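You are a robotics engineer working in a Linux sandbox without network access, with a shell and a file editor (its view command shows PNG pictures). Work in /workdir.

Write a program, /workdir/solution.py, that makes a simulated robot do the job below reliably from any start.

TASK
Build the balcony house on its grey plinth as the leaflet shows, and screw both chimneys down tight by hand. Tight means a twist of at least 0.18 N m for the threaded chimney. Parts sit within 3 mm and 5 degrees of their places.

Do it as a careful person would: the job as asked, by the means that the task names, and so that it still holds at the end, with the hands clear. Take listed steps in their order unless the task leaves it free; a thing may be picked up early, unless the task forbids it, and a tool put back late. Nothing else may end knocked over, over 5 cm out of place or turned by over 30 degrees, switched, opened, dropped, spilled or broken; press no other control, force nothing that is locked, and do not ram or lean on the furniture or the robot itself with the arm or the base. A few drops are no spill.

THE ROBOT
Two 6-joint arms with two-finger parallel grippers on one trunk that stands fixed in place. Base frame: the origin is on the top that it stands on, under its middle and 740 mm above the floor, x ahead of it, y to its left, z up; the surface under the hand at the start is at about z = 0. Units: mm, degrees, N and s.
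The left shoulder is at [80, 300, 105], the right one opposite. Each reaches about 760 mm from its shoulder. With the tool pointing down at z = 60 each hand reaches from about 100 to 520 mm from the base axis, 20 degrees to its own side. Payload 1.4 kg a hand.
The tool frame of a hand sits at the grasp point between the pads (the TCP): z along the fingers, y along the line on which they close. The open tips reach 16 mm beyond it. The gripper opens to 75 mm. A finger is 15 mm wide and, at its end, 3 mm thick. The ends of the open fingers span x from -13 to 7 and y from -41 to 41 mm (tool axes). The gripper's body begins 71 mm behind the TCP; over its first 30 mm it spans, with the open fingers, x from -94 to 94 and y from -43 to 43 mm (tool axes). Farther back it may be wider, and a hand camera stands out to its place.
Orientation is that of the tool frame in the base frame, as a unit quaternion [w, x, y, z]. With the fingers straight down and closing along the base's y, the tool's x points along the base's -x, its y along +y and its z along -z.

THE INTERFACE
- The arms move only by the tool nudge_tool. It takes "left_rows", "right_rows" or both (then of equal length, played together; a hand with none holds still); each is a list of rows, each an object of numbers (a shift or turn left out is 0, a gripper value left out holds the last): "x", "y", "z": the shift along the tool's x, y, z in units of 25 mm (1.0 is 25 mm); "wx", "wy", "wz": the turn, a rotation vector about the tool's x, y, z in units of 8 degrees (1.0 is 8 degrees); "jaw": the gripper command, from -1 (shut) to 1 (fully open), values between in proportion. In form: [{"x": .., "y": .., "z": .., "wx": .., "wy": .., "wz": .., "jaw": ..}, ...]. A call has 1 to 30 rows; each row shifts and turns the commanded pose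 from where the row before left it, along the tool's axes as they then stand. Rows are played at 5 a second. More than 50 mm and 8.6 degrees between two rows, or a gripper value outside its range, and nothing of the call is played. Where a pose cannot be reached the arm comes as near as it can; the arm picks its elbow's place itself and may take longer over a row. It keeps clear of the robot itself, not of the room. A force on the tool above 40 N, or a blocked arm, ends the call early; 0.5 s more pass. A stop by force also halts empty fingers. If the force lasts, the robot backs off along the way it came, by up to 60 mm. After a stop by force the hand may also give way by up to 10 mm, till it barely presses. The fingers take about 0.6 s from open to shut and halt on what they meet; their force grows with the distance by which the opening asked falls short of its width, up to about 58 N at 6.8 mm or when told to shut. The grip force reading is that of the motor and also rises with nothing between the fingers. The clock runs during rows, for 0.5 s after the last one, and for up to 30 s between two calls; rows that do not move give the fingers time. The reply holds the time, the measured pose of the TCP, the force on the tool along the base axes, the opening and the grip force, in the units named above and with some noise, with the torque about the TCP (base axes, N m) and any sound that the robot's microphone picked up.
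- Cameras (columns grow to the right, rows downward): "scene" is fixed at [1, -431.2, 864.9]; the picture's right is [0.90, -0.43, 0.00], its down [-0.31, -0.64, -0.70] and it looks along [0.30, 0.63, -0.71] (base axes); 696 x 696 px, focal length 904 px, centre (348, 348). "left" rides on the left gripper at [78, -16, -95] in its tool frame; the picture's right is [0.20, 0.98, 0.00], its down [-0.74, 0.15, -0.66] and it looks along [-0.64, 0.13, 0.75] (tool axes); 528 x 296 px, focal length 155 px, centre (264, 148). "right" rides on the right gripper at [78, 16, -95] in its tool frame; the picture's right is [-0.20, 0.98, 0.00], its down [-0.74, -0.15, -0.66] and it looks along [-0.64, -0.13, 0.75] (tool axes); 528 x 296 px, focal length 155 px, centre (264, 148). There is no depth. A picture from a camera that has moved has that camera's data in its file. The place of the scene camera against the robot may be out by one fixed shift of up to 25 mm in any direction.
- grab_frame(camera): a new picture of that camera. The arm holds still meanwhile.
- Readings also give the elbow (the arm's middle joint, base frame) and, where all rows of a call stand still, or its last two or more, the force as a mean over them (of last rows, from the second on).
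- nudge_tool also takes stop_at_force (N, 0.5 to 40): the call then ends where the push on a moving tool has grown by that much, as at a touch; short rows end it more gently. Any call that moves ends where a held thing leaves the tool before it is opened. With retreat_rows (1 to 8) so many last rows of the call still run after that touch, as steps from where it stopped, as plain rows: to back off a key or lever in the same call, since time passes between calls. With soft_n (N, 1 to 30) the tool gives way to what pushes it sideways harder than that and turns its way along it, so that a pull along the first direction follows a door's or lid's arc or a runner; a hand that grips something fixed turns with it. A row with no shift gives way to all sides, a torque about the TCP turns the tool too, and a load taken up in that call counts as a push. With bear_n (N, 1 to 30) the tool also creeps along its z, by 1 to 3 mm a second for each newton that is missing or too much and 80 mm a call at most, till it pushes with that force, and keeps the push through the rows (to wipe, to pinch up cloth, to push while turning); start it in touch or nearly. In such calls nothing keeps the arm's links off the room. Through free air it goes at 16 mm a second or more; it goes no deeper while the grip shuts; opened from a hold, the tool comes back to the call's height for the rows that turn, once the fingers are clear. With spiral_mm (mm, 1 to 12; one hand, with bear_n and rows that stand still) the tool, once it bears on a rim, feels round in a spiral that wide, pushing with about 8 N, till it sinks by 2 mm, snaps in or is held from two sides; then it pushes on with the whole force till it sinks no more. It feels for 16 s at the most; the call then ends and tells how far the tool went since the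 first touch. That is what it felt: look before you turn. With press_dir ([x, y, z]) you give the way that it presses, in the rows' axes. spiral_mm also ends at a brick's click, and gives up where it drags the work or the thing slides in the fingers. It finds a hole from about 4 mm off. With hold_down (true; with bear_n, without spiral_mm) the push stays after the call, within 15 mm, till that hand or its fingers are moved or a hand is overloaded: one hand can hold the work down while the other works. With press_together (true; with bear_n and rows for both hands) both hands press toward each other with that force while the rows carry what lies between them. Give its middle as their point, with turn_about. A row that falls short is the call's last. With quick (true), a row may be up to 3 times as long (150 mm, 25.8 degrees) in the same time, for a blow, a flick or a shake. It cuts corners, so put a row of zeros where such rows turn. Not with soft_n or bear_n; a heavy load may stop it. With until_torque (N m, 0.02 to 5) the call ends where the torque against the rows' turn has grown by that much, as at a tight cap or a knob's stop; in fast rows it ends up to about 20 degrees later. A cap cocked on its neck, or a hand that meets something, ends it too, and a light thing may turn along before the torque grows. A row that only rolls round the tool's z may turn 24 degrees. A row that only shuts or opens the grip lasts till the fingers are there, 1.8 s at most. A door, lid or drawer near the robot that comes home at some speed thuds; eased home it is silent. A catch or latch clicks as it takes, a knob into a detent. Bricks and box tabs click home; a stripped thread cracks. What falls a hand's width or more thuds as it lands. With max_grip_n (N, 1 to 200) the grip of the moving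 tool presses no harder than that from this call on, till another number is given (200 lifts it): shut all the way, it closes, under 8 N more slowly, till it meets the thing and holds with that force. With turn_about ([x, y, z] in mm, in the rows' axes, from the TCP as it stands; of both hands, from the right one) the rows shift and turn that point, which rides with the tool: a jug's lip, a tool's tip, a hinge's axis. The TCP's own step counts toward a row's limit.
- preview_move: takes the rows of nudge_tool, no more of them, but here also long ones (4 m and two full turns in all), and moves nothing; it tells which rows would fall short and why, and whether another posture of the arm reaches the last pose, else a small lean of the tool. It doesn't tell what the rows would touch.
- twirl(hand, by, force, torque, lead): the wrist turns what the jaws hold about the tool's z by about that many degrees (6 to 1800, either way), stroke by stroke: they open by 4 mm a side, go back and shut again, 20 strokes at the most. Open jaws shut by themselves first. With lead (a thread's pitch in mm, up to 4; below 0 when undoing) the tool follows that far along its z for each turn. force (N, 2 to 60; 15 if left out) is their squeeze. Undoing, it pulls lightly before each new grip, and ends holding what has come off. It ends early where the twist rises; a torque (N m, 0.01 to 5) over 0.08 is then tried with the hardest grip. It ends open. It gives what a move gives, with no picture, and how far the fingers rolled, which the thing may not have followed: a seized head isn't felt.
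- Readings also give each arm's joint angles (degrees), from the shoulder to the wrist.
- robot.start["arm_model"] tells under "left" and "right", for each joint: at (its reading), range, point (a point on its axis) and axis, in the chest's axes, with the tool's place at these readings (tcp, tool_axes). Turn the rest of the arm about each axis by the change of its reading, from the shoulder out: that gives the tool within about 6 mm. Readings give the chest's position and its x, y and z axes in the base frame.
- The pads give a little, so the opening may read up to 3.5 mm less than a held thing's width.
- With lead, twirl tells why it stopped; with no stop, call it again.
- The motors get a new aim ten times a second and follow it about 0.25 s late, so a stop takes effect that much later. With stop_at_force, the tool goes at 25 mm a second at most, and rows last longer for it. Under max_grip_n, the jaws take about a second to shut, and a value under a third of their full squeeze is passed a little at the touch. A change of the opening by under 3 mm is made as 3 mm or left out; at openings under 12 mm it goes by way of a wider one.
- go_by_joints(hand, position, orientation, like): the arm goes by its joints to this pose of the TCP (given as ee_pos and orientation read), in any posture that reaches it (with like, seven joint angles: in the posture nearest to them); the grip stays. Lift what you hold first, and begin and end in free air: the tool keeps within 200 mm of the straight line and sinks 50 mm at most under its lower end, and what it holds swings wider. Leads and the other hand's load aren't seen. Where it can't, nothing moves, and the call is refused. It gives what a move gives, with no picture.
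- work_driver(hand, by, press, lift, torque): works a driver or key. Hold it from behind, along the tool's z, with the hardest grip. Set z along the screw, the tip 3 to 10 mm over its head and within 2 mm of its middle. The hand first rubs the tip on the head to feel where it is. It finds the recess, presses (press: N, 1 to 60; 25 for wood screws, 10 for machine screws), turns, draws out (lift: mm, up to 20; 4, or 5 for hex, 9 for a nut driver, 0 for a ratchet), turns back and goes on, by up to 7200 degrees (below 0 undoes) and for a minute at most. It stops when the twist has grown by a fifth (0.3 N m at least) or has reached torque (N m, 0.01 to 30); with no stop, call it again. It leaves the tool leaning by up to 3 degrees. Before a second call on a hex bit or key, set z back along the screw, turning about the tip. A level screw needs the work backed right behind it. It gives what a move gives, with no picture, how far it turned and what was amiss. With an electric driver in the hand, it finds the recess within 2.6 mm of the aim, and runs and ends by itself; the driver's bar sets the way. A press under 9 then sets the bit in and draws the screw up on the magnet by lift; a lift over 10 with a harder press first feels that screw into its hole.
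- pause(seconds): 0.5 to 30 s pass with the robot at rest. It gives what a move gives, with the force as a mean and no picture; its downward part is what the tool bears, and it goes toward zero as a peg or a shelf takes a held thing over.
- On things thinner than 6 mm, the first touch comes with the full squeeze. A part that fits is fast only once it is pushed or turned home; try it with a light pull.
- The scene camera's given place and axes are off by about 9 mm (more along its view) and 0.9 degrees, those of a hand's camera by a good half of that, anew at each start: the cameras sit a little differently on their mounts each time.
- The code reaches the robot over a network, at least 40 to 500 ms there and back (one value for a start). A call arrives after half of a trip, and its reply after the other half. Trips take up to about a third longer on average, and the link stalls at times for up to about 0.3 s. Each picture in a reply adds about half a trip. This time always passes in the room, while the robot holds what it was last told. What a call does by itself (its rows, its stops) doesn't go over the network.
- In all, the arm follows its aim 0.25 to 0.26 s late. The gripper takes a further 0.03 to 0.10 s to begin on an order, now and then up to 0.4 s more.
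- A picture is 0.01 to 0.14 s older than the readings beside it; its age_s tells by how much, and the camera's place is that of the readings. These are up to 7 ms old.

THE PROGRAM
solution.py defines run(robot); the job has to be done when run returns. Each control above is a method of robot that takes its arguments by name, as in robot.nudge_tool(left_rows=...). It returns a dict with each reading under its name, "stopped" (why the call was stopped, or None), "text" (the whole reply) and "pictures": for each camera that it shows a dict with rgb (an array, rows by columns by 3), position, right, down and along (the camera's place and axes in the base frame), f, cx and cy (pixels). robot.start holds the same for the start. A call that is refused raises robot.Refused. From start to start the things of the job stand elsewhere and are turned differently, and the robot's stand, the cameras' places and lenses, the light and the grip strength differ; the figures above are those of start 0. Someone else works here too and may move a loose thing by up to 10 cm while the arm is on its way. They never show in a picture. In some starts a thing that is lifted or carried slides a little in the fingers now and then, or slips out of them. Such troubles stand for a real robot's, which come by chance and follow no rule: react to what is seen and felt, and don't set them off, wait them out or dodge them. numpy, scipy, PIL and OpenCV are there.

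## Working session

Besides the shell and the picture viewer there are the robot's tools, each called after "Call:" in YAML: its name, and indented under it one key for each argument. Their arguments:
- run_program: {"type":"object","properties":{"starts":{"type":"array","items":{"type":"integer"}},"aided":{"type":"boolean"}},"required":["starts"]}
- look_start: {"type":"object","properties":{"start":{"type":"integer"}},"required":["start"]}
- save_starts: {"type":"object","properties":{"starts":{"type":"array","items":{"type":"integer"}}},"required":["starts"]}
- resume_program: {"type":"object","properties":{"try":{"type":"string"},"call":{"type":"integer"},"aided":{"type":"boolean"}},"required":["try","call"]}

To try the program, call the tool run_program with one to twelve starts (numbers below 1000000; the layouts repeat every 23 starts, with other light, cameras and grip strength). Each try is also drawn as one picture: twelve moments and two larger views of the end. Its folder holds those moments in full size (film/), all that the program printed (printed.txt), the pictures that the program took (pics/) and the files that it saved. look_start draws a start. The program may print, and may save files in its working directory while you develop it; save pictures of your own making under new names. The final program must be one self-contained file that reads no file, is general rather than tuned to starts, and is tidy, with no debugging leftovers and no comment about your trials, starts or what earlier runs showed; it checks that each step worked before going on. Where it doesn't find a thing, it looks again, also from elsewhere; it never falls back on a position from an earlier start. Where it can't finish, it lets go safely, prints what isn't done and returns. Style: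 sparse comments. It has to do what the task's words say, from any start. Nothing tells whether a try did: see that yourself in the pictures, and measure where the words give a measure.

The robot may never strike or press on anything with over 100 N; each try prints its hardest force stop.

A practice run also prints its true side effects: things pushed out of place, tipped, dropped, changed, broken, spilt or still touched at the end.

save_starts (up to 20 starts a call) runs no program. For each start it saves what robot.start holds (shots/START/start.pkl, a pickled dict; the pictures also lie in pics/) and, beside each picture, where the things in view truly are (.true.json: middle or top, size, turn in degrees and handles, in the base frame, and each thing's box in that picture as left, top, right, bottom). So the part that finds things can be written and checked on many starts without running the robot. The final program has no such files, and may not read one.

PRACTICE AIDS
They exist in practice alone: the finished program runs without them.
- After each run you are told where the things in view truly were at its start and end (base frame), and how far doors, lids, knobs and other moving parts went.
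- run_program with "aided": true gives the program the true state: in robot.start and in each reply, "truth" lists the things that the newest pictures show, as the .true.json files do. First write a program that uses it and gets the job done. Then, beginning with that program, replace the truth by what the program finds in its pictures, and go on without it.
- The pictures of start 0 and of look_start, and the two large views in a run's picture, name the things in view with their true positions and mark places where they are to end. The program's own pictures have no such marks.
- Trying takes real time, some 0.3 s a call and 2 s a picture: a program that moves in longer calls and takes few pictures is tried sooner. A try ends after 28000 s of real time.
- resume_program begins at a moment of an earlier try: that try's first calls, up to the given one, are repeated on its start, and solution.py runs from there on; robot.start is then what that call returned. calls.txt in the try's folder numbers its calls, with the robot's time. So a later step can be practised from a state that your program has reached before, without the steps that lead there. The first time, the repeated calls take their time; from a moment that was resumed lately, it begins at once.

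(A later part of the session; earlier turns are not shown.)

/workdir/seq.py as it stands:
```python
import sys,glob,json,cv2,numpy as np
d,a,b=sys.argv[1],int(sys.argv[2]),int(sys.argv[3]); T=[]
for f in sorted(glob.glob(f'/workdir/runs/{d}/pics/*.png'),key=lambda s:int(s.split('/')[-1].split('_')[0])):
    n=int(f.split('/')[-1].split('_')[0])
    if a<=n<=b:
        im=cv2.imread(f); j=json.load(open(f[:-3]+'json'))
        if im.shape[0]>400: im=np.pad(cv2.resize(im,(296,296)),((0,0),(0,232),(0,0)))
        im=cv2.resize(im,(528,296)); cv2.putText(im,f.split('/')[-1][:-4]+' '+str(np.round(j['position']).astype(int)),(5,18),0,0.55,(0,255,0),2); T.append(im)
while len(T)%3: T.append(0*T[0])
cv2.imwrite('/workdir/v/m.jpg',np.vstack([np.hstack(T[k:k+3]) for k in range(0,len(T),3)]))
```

View /workdir/v/m.jpg

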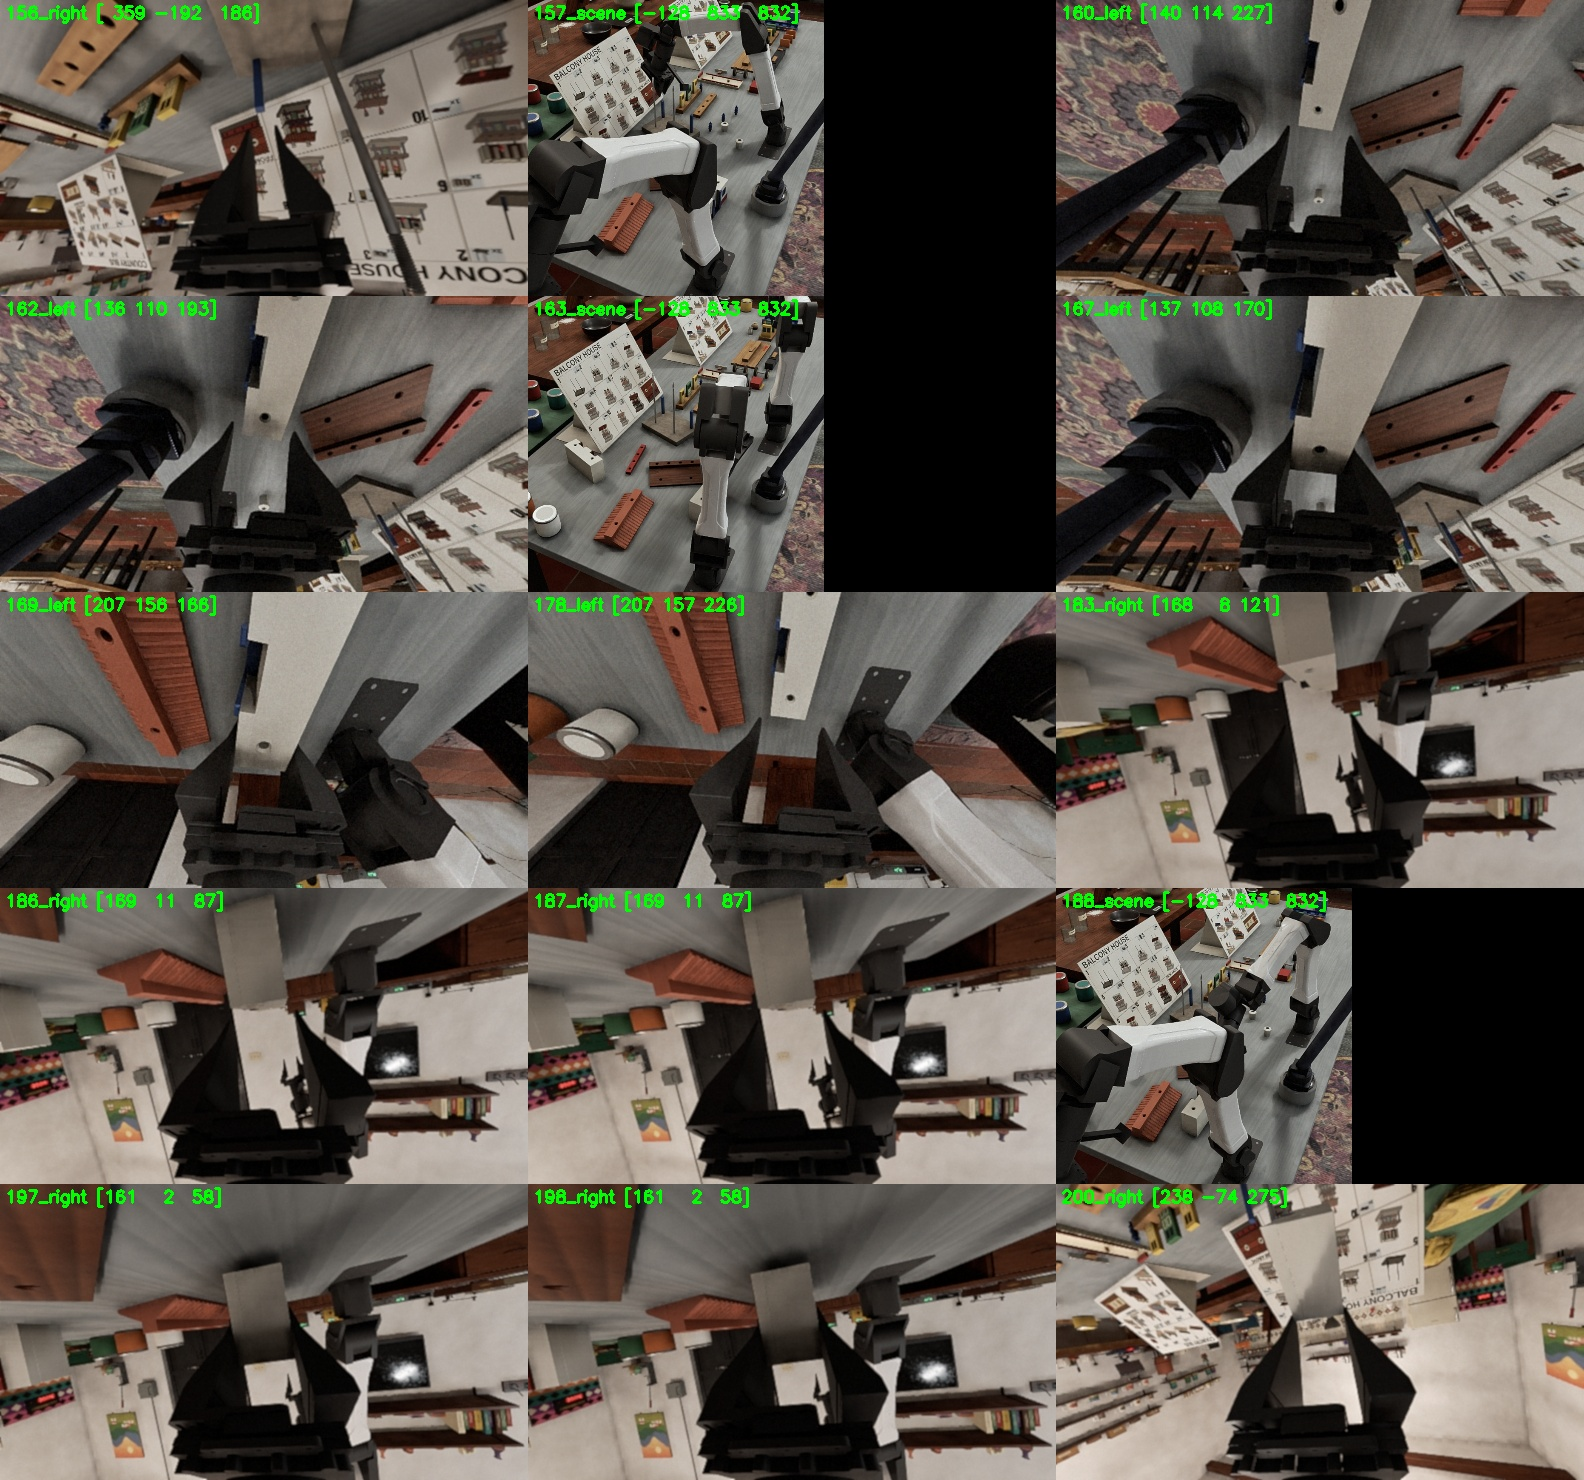

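```bash
cd /workdir && python seq.py 031_start105 200 253
```

```text
(no output)
```

View /workdir/v/m.jpg

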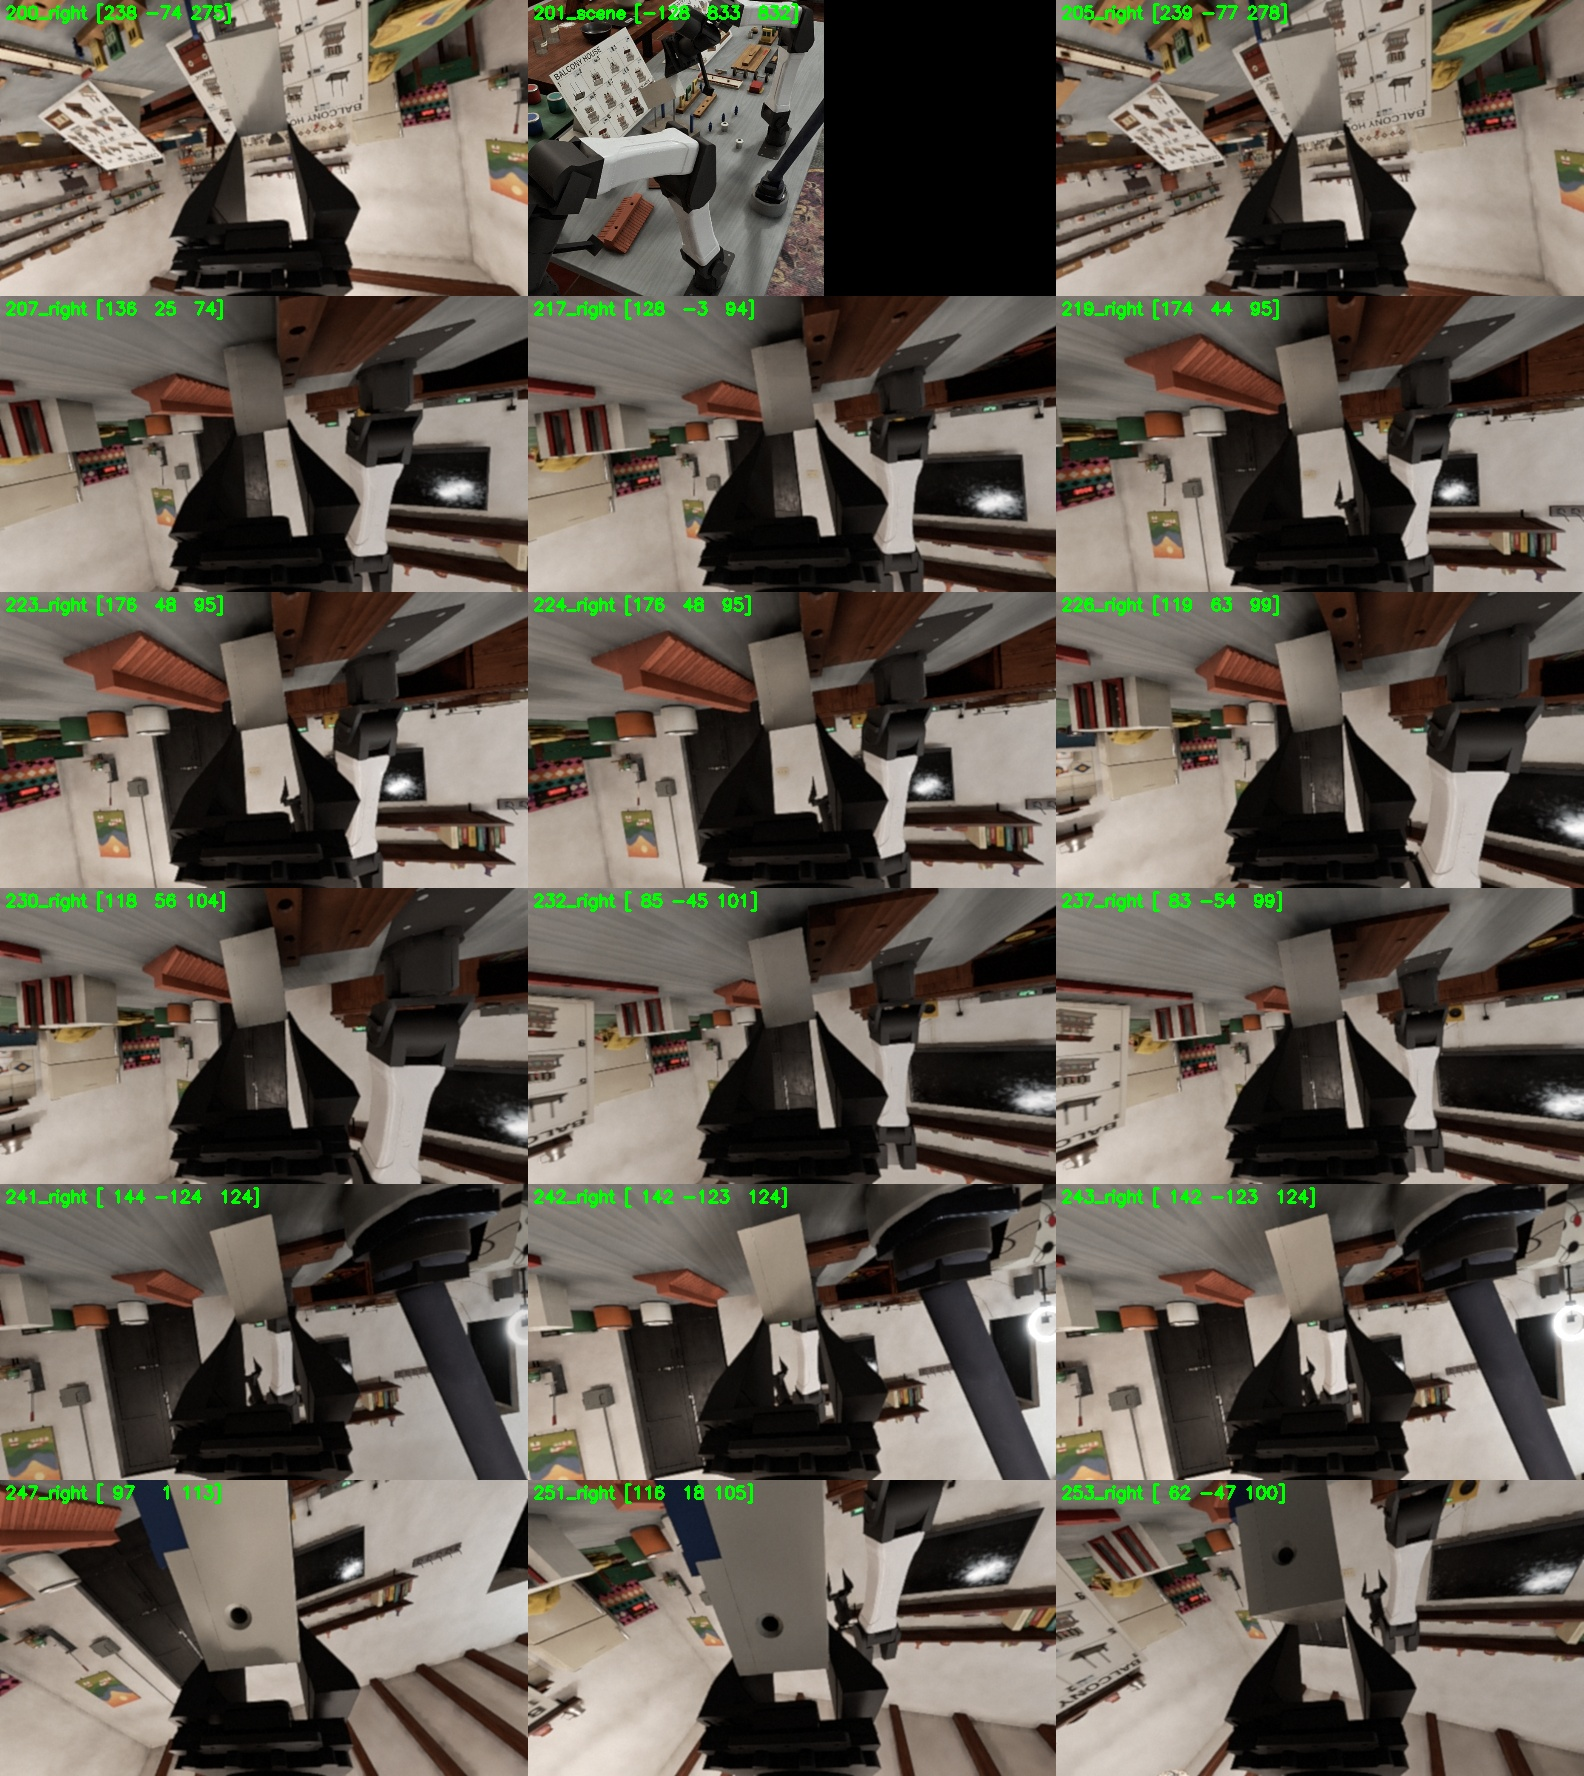

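```bash
cd /workdir && python - <<'E'
import cv2,numpy as np
d='runs/031_start105/pics/'
a=cv2.imread(d+'201_scene.png')[40:400,150:560]; a=cv2.resize(a,None,fx=2,fy=2,interpolation=cv2.INTER_CUBIC)
b=[cv2.resize(cv2.imread(d+f'{n}_right.png')[0:180,150:370],None,fx=2,fy=2,interpolation=cv2.INTER_CUBIC) for n in (198,200)]
cv2.imwrite('v/m.jpg',np.hstack([a,np.vstack(b)]))
E
cat src/see.py
```

```text
from parts import *

# ---------------------------------------------------------------- pictures and model fitting

OPPONENT = np.array([[1 / 3, 1 / 3, 1 / 3], [1.0, -1.0, 0.0], [-0.45, -0.45, 0.9]], np.float32)
# Log colours against the table's: lightness and its spread, hue, saturation, its change with
# lightness, its spread, and the spread across the hue.
TONES = {NOTHING: (-0.1, 0.25, -55, 0.0, 0.0, 0.016, 0.02),
         WHITE: (0.3, 0.36, -56, 0.055, -0.08, 0.022, 0.02),
         STONE: (-0.2, 0.28, -53, 0.16, -0.06, 0.034, 0.02),
         BLUE: (-1.0, 0.55, 113, 0.42, -0.08, 0.17, 0.06),
         RED: (-0.8, 0.55, -29, 0.89, -0.22, 0.22, 0.045),
         BROWN: (-0.85, 0.3, -44, 0.6, -0.3, 0.1, 0.035),
         CLAY: (-0.4, 0.33, -40, 0.72, -0.22, 0.085, 0.03),
         GREEN: (-0.57, 0.5, -139, 0.27, -0.14, 0.085, 0.08),
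         YELLOW: (-0.15, 0.45, -72, 0.55, -0.31, 0.11, 0.04),
         WOOD: (-0.27, 0.38, -57, 0.5, -0.12, 0.075, 0.028)}
SHADED = 0.3


def camera_pose(picture):
    u, _, v = np.linalg.svd(np.array([picture["right"], picture["down"], picture["along"]]).T)
    T = shift(picture["position"])
    T[:3, :3] = u @ v
    return T


def lookup(image, uv, how=cv2.INTER_LINEAR):
    flat = (uv.reshape(-1, 2) - 0.5).clip(-9, 9999)
    grid = np.zeros((len(flat) // 128 * 128 + 128, 2), np.float32)
    grid[:len(flat)] = flat
    out = cv2.remap(image, grid.reshape(-1, 128, 2), None, how, borderMode=cv2.BORDER_REPLICATE)
    return out.reshape(len(grid), -1)[:len(flat)].reshape(uv.shape[:-1] + image.shape[2:])


def lattice(*ranges):
    return np.stack(np.meshgrid(*ranges, indexing="ij"), -1).astype(float)


def log_colour(rgb):
    return np.log(rgb + np.float32(8)) @ OPPONENT.T


class View:
    def __init__(self, picture, node, robot_bodies=(), grey=None):
        self.rgb, self.f = np.asarray(picture["rgb"]), picture["f"]
        self.centre = np.array([picture["cx"], picture["cy"]])
        self.size = np.array(self.rgb.shape[1::-1])
        self.node, self.robot_bodies, self.grey = node, list(robot_bodies), grey

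    @property
    def eye(self):
        return self.node.world[:3, 3]

    @property
    @functools.lru_cache(3)
    def image(self):
        return cv2.GaussianBlur(cv2.transform(self.rgb.astype(np.float32), OPPONENT), (0, 0), 0.55)

    @property
    @functools.lru_cache(2)
    def grain(self):
        """The edges' strength and direction, the angle doubled."""
        gx, gy = (cv2.Sobel(self.image, -1, *d, scale=1 / 8) for d in ((1, 0), (0, 1)))
        xx, yy, xy = (cv2.transform(a, np.ones((1, 3))) for a in (gx * gx, gy * gy, gx * gy))
        k = 1 / (xx + yy + (0.06 * (self.image[..., 0] + 30)) ** 2)
        return cv2.merge([(xx - yy) * k, 2 * xy * k])

    @property
    @functools.lru_cache(2)
    def paint_maps(self):
        return np.concatenate([(255 * self.paints(rows)).astype(np.uint8) for rows in
                               np.array_split(cv2.GaussianBlur(self.rgb, (0, 0), 0.7), 12)], 1)

    def paints(self, rgb):
        """How likely each paint is for these colours."""
        light, a, b = np.moveaxis(log_colour(rgb) - np.float32(self.grey), -1, 0).copy()
        odds = np.zeros((ROBOT + 1,) + light.shape, np.float32)
        for paint, (l0, dl, hue, s0, slope, ds, dh) in TONES.items():
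            c, s = math.cos(math.radians(hue)), math.sin(math.radians(hue))
            miss = (((light - l0) / dl) ** 2 + ((c * a + s * b - s0 - slope * (light - l0)) / ds) ** 2
                    + ((c * b - s * a) / dh) ** 2)
            odds[paint] = (dl * ds * dh) ** -0.7 / np.square(np.square(1 + miss / 5))
        odds /= odds.sum(0) + 0.5
        odds[PAPER], odds[DARK] = odds[WHITE], light < -0.5
        return odds

    def table_colours(self):
        uv = lattice(*(np.arange(3, n, 7) for n in self.size)).reshape(-1, 2)
        rays = self.rays(uv)
        p = self.eye - rays * self.eye[2] / np.minimum(rays[:, 2:], -1e-3)
        top = (abs(p[:, :2] - (290, 0)) < (240, 600)).all(1)
        return log_colour(lookup(self.rgb, uv[top][cast(self.eye, rays[top], self.robot_bodies)[3] < 0]))

    def project(self, P):
        c = apply(inv(self.node.world), P)
        return c[..., :2] / np.maximum(c[..., 2:], 1e-3) * self.f + self.centre

    def rays(self, uv):
        d = np.concatenate([(uv - self.centre) / self.f, np.ones(uv.shape[:-1] + (1,))], -1)
        return unit(d) @ self.node.world[:3, :3].T

    def within(self, uv, rim=3):
        return ((uv > rim) & (uv < self.size - rim)).all(-1)


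def commonest_grey(colours):
    colours = colours[(norm(colours[:, 1:]) < 0.22) & (colours[:, 0] > 3.8)]
    some = colours[::len(colours) // 400 + 1] / (0.3, 0.02, 0.02)
    crowd = norm(some[:, None] - some) < 1
    return some[crowd[crowd.sum(1).argmax()]].mean(0) * (0.3, 0.02, 0.02)


class Outline:
    """Points on the edges of a body that one view can see."""

    def __init__(self, view, body, others=(), gap=2.5):
        self.view, self.body = view, body
        shape, W = body.shape, body.world
        eye = apply(inv(W), view.eye)
        front1, front2 = (((eye - shape.a) * n).sum(1) > 0 for n in (shape.n1, shape.n2))
        edge = np.nonzero(np.where(shape.round, front1 != front2, front1 | front2))[0]
        a, b = shape.a[edge] - eye, shape.b[edge] - eye
        la, lb, length = norm(a), norm(b), norm(unit(a) - unit(b)) * view.f / gap
        count = np.ceil(length + 1e-6).astype(int)
        i = np.repeat(np.arange(len(edge)), count)
        s = (np.arange(len(i)) - (np.cumsum(count) - count)[i] + 0.5) / count[i]
        s = s * la[i] / (s * la[i] + (1 - s) * lb[i])
        self.points, self.along = shape.a[edge[i]] + (b - a)[i] * s[:, None], unit(b - a)[i]
        self.weight = (length / count)[i] * np.where(apply(W, self.points)[:, 2] < 1, SHADED, 1)
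        self.inward = np.zeros(len(i))
        uv, n = self.pixels()
        shown = view.within(uv) & (length[i] > 0.08)
        self.keep(shown)
        rays = view.rays(uv[shown] + n[shown] * np.array([0, -0.2, 0.2, -1.9, 1.9])[:, None, None])
        bodies = list(dict.fromkeys([body, *others, *view.robot_bodies])) if shown.any() else []
        depth, paint, normal, which = cast(view.eye, rays.reshape(-1, 3), bodies)
        depth, paint, which = (x.reshape(5, len(self.points)) for x in (depth, paint, which))
        normal = normal.reshape(rays.shape)

        def differ(j, k, limit):
            bent = ((normal[j] * normal[k]).sum(1) < limit) & (paint[j] != NOTHING)
            return (paint[j] != paint[k]) | bent

        reach = norm(self.points - eye)
        self.weight *= np.where(paint[1] != paint[2], 1.0, 0.5)
        self.weight *= np.where(differ(1, 3, -0.2) | differ(2, 4, -0.2), 0.3, 1.0)
        sharp = ~shape.round[edge[i][shown]]
        self.weight *= np.where((differ(1, 3, 0.5) | differ(2, 4, 0.5)) & sharp, 0.5, 1.0)
        main = (which == 0) & (paint == shape.paint[0])
        self.inward = 1.0 * main[2] - main[1]
        hidden = ((paint == ROBOT) & (which > 0) & (depth < reach + 3)).any(0)
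        self.keep((depth[0] > reach - 0.2) & differ(1, 2, 0.85) & ~hidden)
        self.anchor = self.pixels()[0]

    def keep(self, mask):
        for name in ("points", "along", "weight", "inward"):
            setattr(self, name, getattr(self, name)[mask])

    def pixels(self):
        uv, ahead = self.view.project(apply(self.body.world, [self.points, self.points + 0.05 * self.along]))
        return uv, unit(ahead - uv)[:, ::-1] * (-1, 1)

    def match(self, reach):
        """Finds the picture's edge across each point, within about reach pixels."""
        uv, n = self.pixels()
        s = np.arange(-math.ceil(2 * reach) - 3, math.ceil(2 * reach) + 4) * 0.5
        line = uv[:, None] + n[:, None] * s[:, None]
        side = 1.1 * (n[:, ::-1] * (1, -1))[:, None]
        taps = lookup(self.view.image, np.array([line - side, line, line + side]), cv2.INTER_CUBIC)
        mean = taps.mean(0)
        slope, skew = norm(mean[:, 2:] - mean[:, :-2]), norm(taps[2] - taps[0])[:, 2:-2] / 2.2
        left, mid, right = slope[:, :-2], slope[:, 1:-1], slope[:, 2:]
        force = (mid - skew - 1.0).clip(0) / (mean[:, 2:-2, 0].clip(0) + 30)
        force = force / (force + 0.045) * ((mid >= left) & (mid > right))
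        best = (force * np.exp(-(s[2:-2] / reach) ** 2 * 0.7)).argmax(1)
        left, mid, right, self.force = (x[np.arange(len(uv)), best] for x in (left, mid, right, force))
        offset = s[2:-2][best] + (0.25 * (right - left) / (2 * mid - left - right + 1e-6)).clip(-0.3, 0.3)
        self.normal, self.target = n, uv + n * offset[:, None]

    def residual(self):
        P, C = apply(self.body.world, self.points), self.view.node.world
        c = (P - C[:3, 3]) @ C[:3, :3]
        z = np.maximum(c[:, 2:], 1.0)
        x = c[:, :2] / z
        miss = ((x * self.view.f + self.view.centre - self.target) * self.normal).sum(1)
        pull = np.c_[self.normal, -(self.normal * x).sum(1)] * self.view.f / z @ C[:3, :3].T
        return miss, P, pull

    def support(self):
        miss = self.residual()[0]
        return (self.weight * (self.force / 0.45).clip(0, 1) * np.exp(-(miss / 0.8) ** 2)).sum()


def normal_equations(outlines, nodes, scale):
    H = np.diag(np.concatenate([node.spread for node in nodes]) ** -2.0)
    g = H @ twist(np.array([inv(node.prior) @ node.T for node in nodes])).ravel()
    for o in outlines:
        carriers = o.body.chain()
        moving = [k for k, node in enumerate(nodes) if (node in carriers) != (node in o.view.node.chain())]
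        if not moving:
            continue
        miss, P, pull = o.residual()
        w = o.weight * o.force / (1 + (miss / scale) ** 2) ** 2 / (0.45 * scale + 0.2) ** 2
        J = []
        for k in moving:
            W = nodes[k].world
            along = pull @ W[:3, :3] * (1 if nodes[k] in carriers else -1)
            J += [along, np.radians(np.cross((P - W[:3, 3]) @ W[:3, :3], along))]
        J, columns = np.hstack(J), (6 * np.array(moving)[:, None] + np.arange(6)).ravel()
        H[np.ix_(columns, columns)] += J.T @ (J * w[:, None])
        g[columns] += J.T @ (w * miss)
    return H, g


def align(views, bodies, nodes, others=(), reaches=(3.0, 2.0, 1.2), solve=np.linalg.solve):
    """Moves the nodes till the bodies' edges lie on those of the pictures."""
    others = [*bodies, *others]
    outlines = [Outline(v, b, others) for v in views for b in bodies]
    for reach in reaches:
        outlines = [o if abs(o.pixels()[0] - o.anchor).max() < 1.5 else Outline(o.view, o.body, others)
                    for o in outlines if len(o.points)]
        outlines = [o for o in outlines if len(o.points)]
        for o in outlines:
            o.match(reach)
        for scale in (1.1 * reach, 0.6 * reach):
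            steps = untwist(-solve(*normal_equations(outlines, nodes, scale)).reshape(-1, 6))
            for node, step in zip(nodes, steps):
                node.T = node.T @ step
    return outlines


def agreement(outlines, body=None, view=None):
    """The share of the expected edges that is seen, and their amount."""
    mine = [o for o in outlines if body in (None, o.body) and view in (None, o.view)]
    total = sum(o.weight.sum() for o in mine)
    return sum(o.support() for o in mine) / (total + 1.0), total


def colour_agreement(views, body, others):
    """The share of a body that shows its own paint, small patches counting for more."""
    seen, expected = np.zeros((2, ROBOT + 1))
    for view in views:
        uv = view.project(apply(body.world, body.shape.corners)).clip(0, view.size)
        low, high = uv.min(0), uv.max(0)
        uv = lattice(*np.linspace(low, high, 20).T).reshape(-1, 2)
        _, paint, _, which = cast(view.eye, view.rays(uv), [body, *others, *view.robot_bodies])
        uv, paint = uv[which == 0], paint[which == 0]
        area = np.prod(high - low) ** 0.75
        np.add.at(expected, paint, area)
        odds = view.paints(lookup(view.rgb, uv))[paint, np.arange(len(uv))]
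        np.add.at(seen, paint, area * np.minimum(2 * odds, 1))
    weight = np.sqrt(expected)
    weight[STEEL] = 0
    return (seen / (expected + 1e-9)) @ weight / (weight.sum() + 1e-9)


def paint_lead(views, a, b, others):
    """How much better the first of two bodies suits the pixels where they would look different."""
    leads = [np.zeros(30)]
    for view in views:
        uv = view.project(np.concatenate([apply(body.world, body.shape.corners) for body in (a, b)])).clip(0, view.size)
        uv = lattice(*(np.arange(low, high + 1, 1.5) for low, high in zip(uv.min(0), uv.max(0)))).reshape(-1, 2)
        paints = np.array([cast(view.eye, view.rays(uv), [body, *others, *view.robot_bodies])[1] for body in (a, b)])
        odds = np.log(view.paints(lookup(view.rgb, uv))[paints, np.arange(len(uv))] + 0.05)
        leads.append((odds[0] - odds[1])[paints[0] != paints[1]])
    return np.concatenate(leads).mean()


class Matcher:
    """Scores many poses at once against a picture's edges and the borders of one paint."""

    def __init__(self, view, paint=None):
        self.view, self.field, self.blurred = view, view.grain, {}
        if paint is not None:
            area = view.paint_maps[paint].astype(np.float32) / 255
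            slopes = [cv2.Sobel(area, -1, *d, scale=0.4) for d in ((1, 0), (0, 1))]
            self.field = cv2.merge([view.grain, *slopes])

    def search(self, bodies, node, spread, others=(), blurs=(3.5, 2.4, 1.6, 1.0), count=2000):
        view = self.view
        outlines = [Outline(view, b, [*bodies, *others], gap=4) for b in bodies]
        P, n, w, inward = (np.concatenate(x) for x in zip(*[
            (apply(o.body.world, o.points), o.pixels()[1], o.weight, o.inward) for o in outlines]))
        if len(P) < 4:
            return 0.0
        some = np.argsort(-w * RANDOM.uniform(0.3, 1, len(w)))[:80 + 12 * len(bodies)]
        wanted = np.c_[n[:, 0] ** 2 - n[:, 1] ** 2, 2 * n.prod(1), n * inward[:, None]] * w[:, None]
        wanted = np.float32(wanted[some, :self.field.shape[2]] / (w[some].sum() + 1.5)).ravel()
        local = np.float32(np.c_[apply(inv(node.world), P[some]), np.ones(len(some))].T)
        lens = np.c_[np.eye(3, 2) * view.f, np.r_[view.centre - 0.5, 1], np.zeros(3)]
        lens = lens @ inv(view.node.world) @ node.world
        x, spread = np.zeros((1, 6)), np.array(spread, float)
        for level, blur in enumerate(blurs):
            if blur not in self.blurred:
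                self.blurred[blur] = cv2.GaussianBlur(self.field, (0, 0), blur)
            tries = count // 3 if level else count
            x = np.r_[x, x[np.arange(tries) % len(x)] + RANDOM.normal(size=(tries, 6)) * spread]
            c = (np.float32(lens @ untwist(x)).reshape(-1, 4) @ local).reshape(len(x), 3, -1)
            z = np.maximum(c[:, 2], 1)
            found = cv2.remap(self.blurred[blur], c[:, 0] / z, c[:, 1] / z, cv2.INTER_LINEAR)
            score = found.reshape(len(x), -1) @ wanted
            x, spread = x[np.argsort(-score)[:max(3, count // 80 >> level)]], spread * (0.5 if level else 0.3)
        node.T = node.T @ (inv(untwist(x[0])) if node in view.node.chain() else untwist(x[0]))
        return score.max()
```

View /workdir/v/m.jpg

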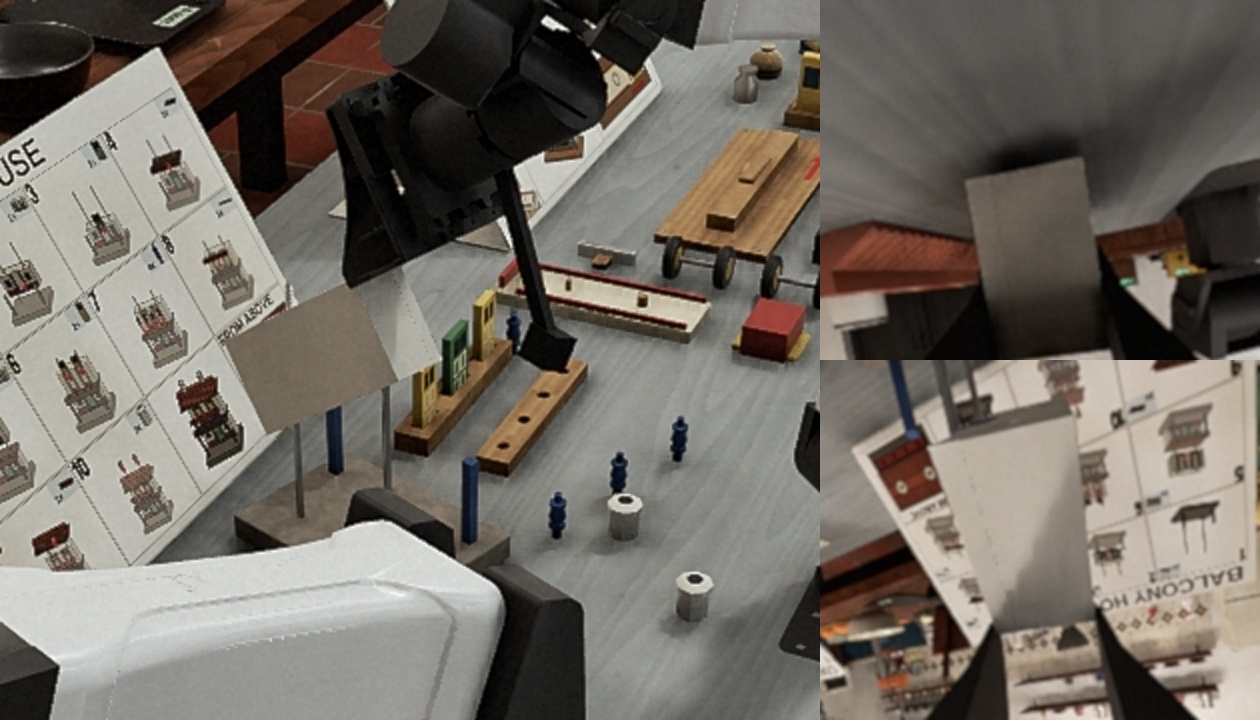

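```bash
cd /workdir && sed -n '/calibrated/,$p' runs/032_start105/log.txt | grep "storey" | grep -v "^     " | cut -c1-200 | head -50; cat grasp_stats.py; cat slips.py
```

```text
[84 186s cpu15] LEG ground storey left [204.2  191.61] pinch [54.    1.65 40.  ] lean 0.0 [ 1.   31.31  0.    0.  ]
[88 200s cpu15] refind ground storey [ 31.13 -11.18  -0.11  -0.03   0.02  -1.43] [0.12 0.29] [  0.33   0.55 155.41]
[88 200s cpu15] SETBACK the ground storey is not where it was
[103 235s cpu20] sighted ground storey 0.63 [116.96  20.93  34.41] [ 0.    0.01 -1.  ]
[111 261s cpu27] located ground storey 0.56 [116.11  20.51  35.02] [ 0. -0.  1.] 0.0 0
[111 261s cpu27] LEG ground storey left [187.8  245.18] pinch [54.    1.65 40.  ] lean 14.0 [ 1.   31.63  0.    0.  ]
[113 272s cpu28] refind ground storey [ 0.57 -0.32  0.12 -0.06 -0.06  0.05] [0.8  0.76] [  0.8    0.85 140.67]
[115 274s cpu28] refind ground storey [-0.14  0.17 -0.09 -0.05 -0.01  0.03] [0.68] [  0.68   0.8  165.92]
[120 280s cpu28] hold ground storey [ 0.92 -0.05  0.88  0.24  0.19  0.46] [3.74] [array([  0.77, 195.5 ])]
[122 287s cpu28] hold ground storey [ 0.74 -0.05  0.59  0.2  -0.05  0.49] [3.92] [array([  0.8 , 198.68])]
[128 295s cpu28] refind ground storey [ 0.63  1.02  0.01 -0.01  0.04  0.06] [0.83 0.79] [  0.83   0.84 138.09]
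[128 295s cpu28] LEG ground storey right final pinch [-54.     1.65  40.  ] lean 56.0 [ 0. 17.  0.  0.]
[132 311s cpu28] refind ground storey [ 0.78  0.59  0.08  0.02 -0.1  -0.06] [0.76 0.71] [ 0.75  0.82 97.31]
[135 313s cpu28] refind ground storey [0.38 0.49 0.1  0.14 0.03 0.05] [0.73] [  0.73   0.81 111.21]
[145 326s cpu29] hold ground storey [-3.16 -0.14 -0.64  0.35 -0.02 -0.09] [2.95] [array([ 0.77, 86.64])]
[148 331s cpu29] hold ground storey [-3.6  -0.24 -0.25  0.69 -0.13 -0.61] [2.96] [array([ 0.75, 84.73]), array([  0.86, 127.84])]
[153 336s cpu29] hold ground storey [-3.57 -0.22 -0.26  0.68 -0.09 -0.71] [3.06] [array([ 0.77, 84.74]), array([  0.85, 125.46])]
[170 360s cpu30] gauge ground storey [ 0.89  0.57  1.1  -0.07  0.02 -0.15] 0.78 [(0.78, 1.0), (0.78, 1.1), (0.48, 5.6)] [  0.48   0.92 177.23]
[233 449s cpu33] LEG upper storey left [161.12 160.3 ] pinch [15.  0. 54.] lean 35.0 [ 3.   32.62  0.    0.  ]
[236 462s cpu33] refind upper storey [-1.11 -0.08 -0.44  0.01  0.07  0.04] [0.77 0.72] [  0.76   0.83 145.63]
[238 464s cpu33] refind upper storey [ 0.8   0.2  -0.21  0.06 -0.14  0.  ] [0.82] [  0.82   0.95 220.62]
[245 473s cpu33] hold upper storey [ 0.77  0.13  2.71  0.04  0.01 -0.05] [4.26] [array([  0.84, 224.61])]
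[247 478s cpu33] hold upper storey [ 1.39  0.1   3.71 -0.06 -1.86 -0.05] [3.12 3.93] [array([  0.82, 220.17])]
[254 488s cpu33] refind upper storey [-0.57 -2.09  0.1   0.05  0.   -0.23] [0.79 0.75] [  0.79   0.82 143.16]
[254 488s cpu34] LEG upper storey right final pinch [-15.   0.  54.] lean 56.0 [ 0.   16.22  0.    0.  ]
[258 506s cpu34] refind upper storey [ 0.82  0.57  0.02 -0.12 -0.09  0.18] [0.7  0.66] [  0.7    0.89 115.42]
[260 508s cpu34] refind upper storey [ 0.22  0.07  0.2   0.03  0.02 -0.05] [0.72] [  0.72   0.5  119.31]
[266 515s cpu34] hold upper storey [-0.23  0.03  0.61  0.09 -0.37 -0.  ] [3.79] [array([  0.83, 157.14])]
[269 521s cpu34] hold upper storey [-0.12 -0.08  0.98  0.14  0.09 -0.05] [3.41] [array([  0.7 , 155.77]), array([  0.79, 128.89])]
[276 527s cpu35] hold upper storey [-0.1  -0.09  1.02  0.04  0.1  -0.01] [3.58] [array([  0.71, 155.72]), array([  0.82, 125.22])]
[291 548s cpu35] gauge upper storey [ 0.33 -0.16  0.9  -0.29 -0.34  0.62] 0.69 [(0.67, 1.0), (0.69, 0.9), (0.26, 6.6)] [  0.27   0.82 219.07]
import glob,re,sys,numpy as np
np.set_printoptions(precision=1,suppress=True,linewidth=200)
rows=[]
for f in sorted(glob.glob('runs/0[12][0-9]_start*/log.txt')):
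    if f[5:8] not in sys.argv[1].split(','): continue
    cur=None
    for l in open(f):
        m=re.search(r'LEG (.*?) (left|right) (final|\[.*?\]) pinch \[(.*?)\] lean ([\d.]+)',l)
        if m: cur=dict(run=f[5:16],name=m[1],final=m[3]=='final',p=np.array(m[4].split(),float),lean=float(m[5]),holds=[]); rows.append(cur); continue
        if cur is None: continue
        m=re.search(r'\] shut ([\d.]+) ([\d.]+)',l)
        if m and 'w' not in cur: cur['w']=float(m[1])-float(m[2])
        m=re.search(r'\] hold .*? \[(.*?)\]',l)
        if m: cur['holds'].append(np.array(m[1].split(),float))
import collections
G=collections.defaultdict(list)
for r in rows:
    if r['holds']: G[r['name'],tuple(np.round(abs(r['p'])).astype(int).tolist())].append(r)
for k,v in sorted(G.items()):
    H=np.array([r['holds'][0] for r in v]); w=np.array([r['w'] for r in v])
    print(k,len(v),'dw',np.array([w.min(),w.mean(),w.max()]),'hold rms',np.sqrt((H**2).mean(0)))
for k in G:
    if k[0]=='upper storey':
        for r in G[k]: print(r['run'],k[0][:3],r['final'],r['lean'],round(r['w'],1),r['holds'][0],r['holds'][-1])
import re,sys,glob,pickle,numpy as np
sys.path.insert(0,'/workdir/src')
from kin import fk
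for d in sorted(glob.glob(f'runs/{sys.argv[1]}_start*'),key=lambda d:int(d.split('start')[1])):
    L=open(d+'/log.txt').read().splitlines(); out=[]; held=0; t0=None; n=0; last=None
    try: M={m[0]:m for m in pickle.load(open(d+'/moves.pkl','rb'))}
    except Exception: M={}
    for l in L:
        m=re.match(r'\[(\d+) (\d+)s cpu\d+\] (.*)',l)
        if not m: continue
        c,t,x=int(m[1]),int(m[2]),m[3]
        if x.startswith('LEG'): name=x.split()[1]
        if x.startswith('shut'): t0=t; n+=1; last=None
        if 'left the tool' in x: out.append(f"DROP {name}#{n} t={t} +{t-t0}s z={fk(M[c][1],M[c][4])[2,3]:.0f}" if c in M else f"DROP {name}")
        if x.startswith('hold'):
            v=np.array(re.search(r'\[([^\]]*)\]',x)[1].split(),float)
            if last is not None and (abs(v-last)>[2,2,2,3,3,3]).any(): out.append(f"slide {name}#{n} +{t-t0}s {np.round((v-last)[[0,2,4]],1)}")
            last=v
    print(d[5:],n,'grips:',' | '.join(out))
```

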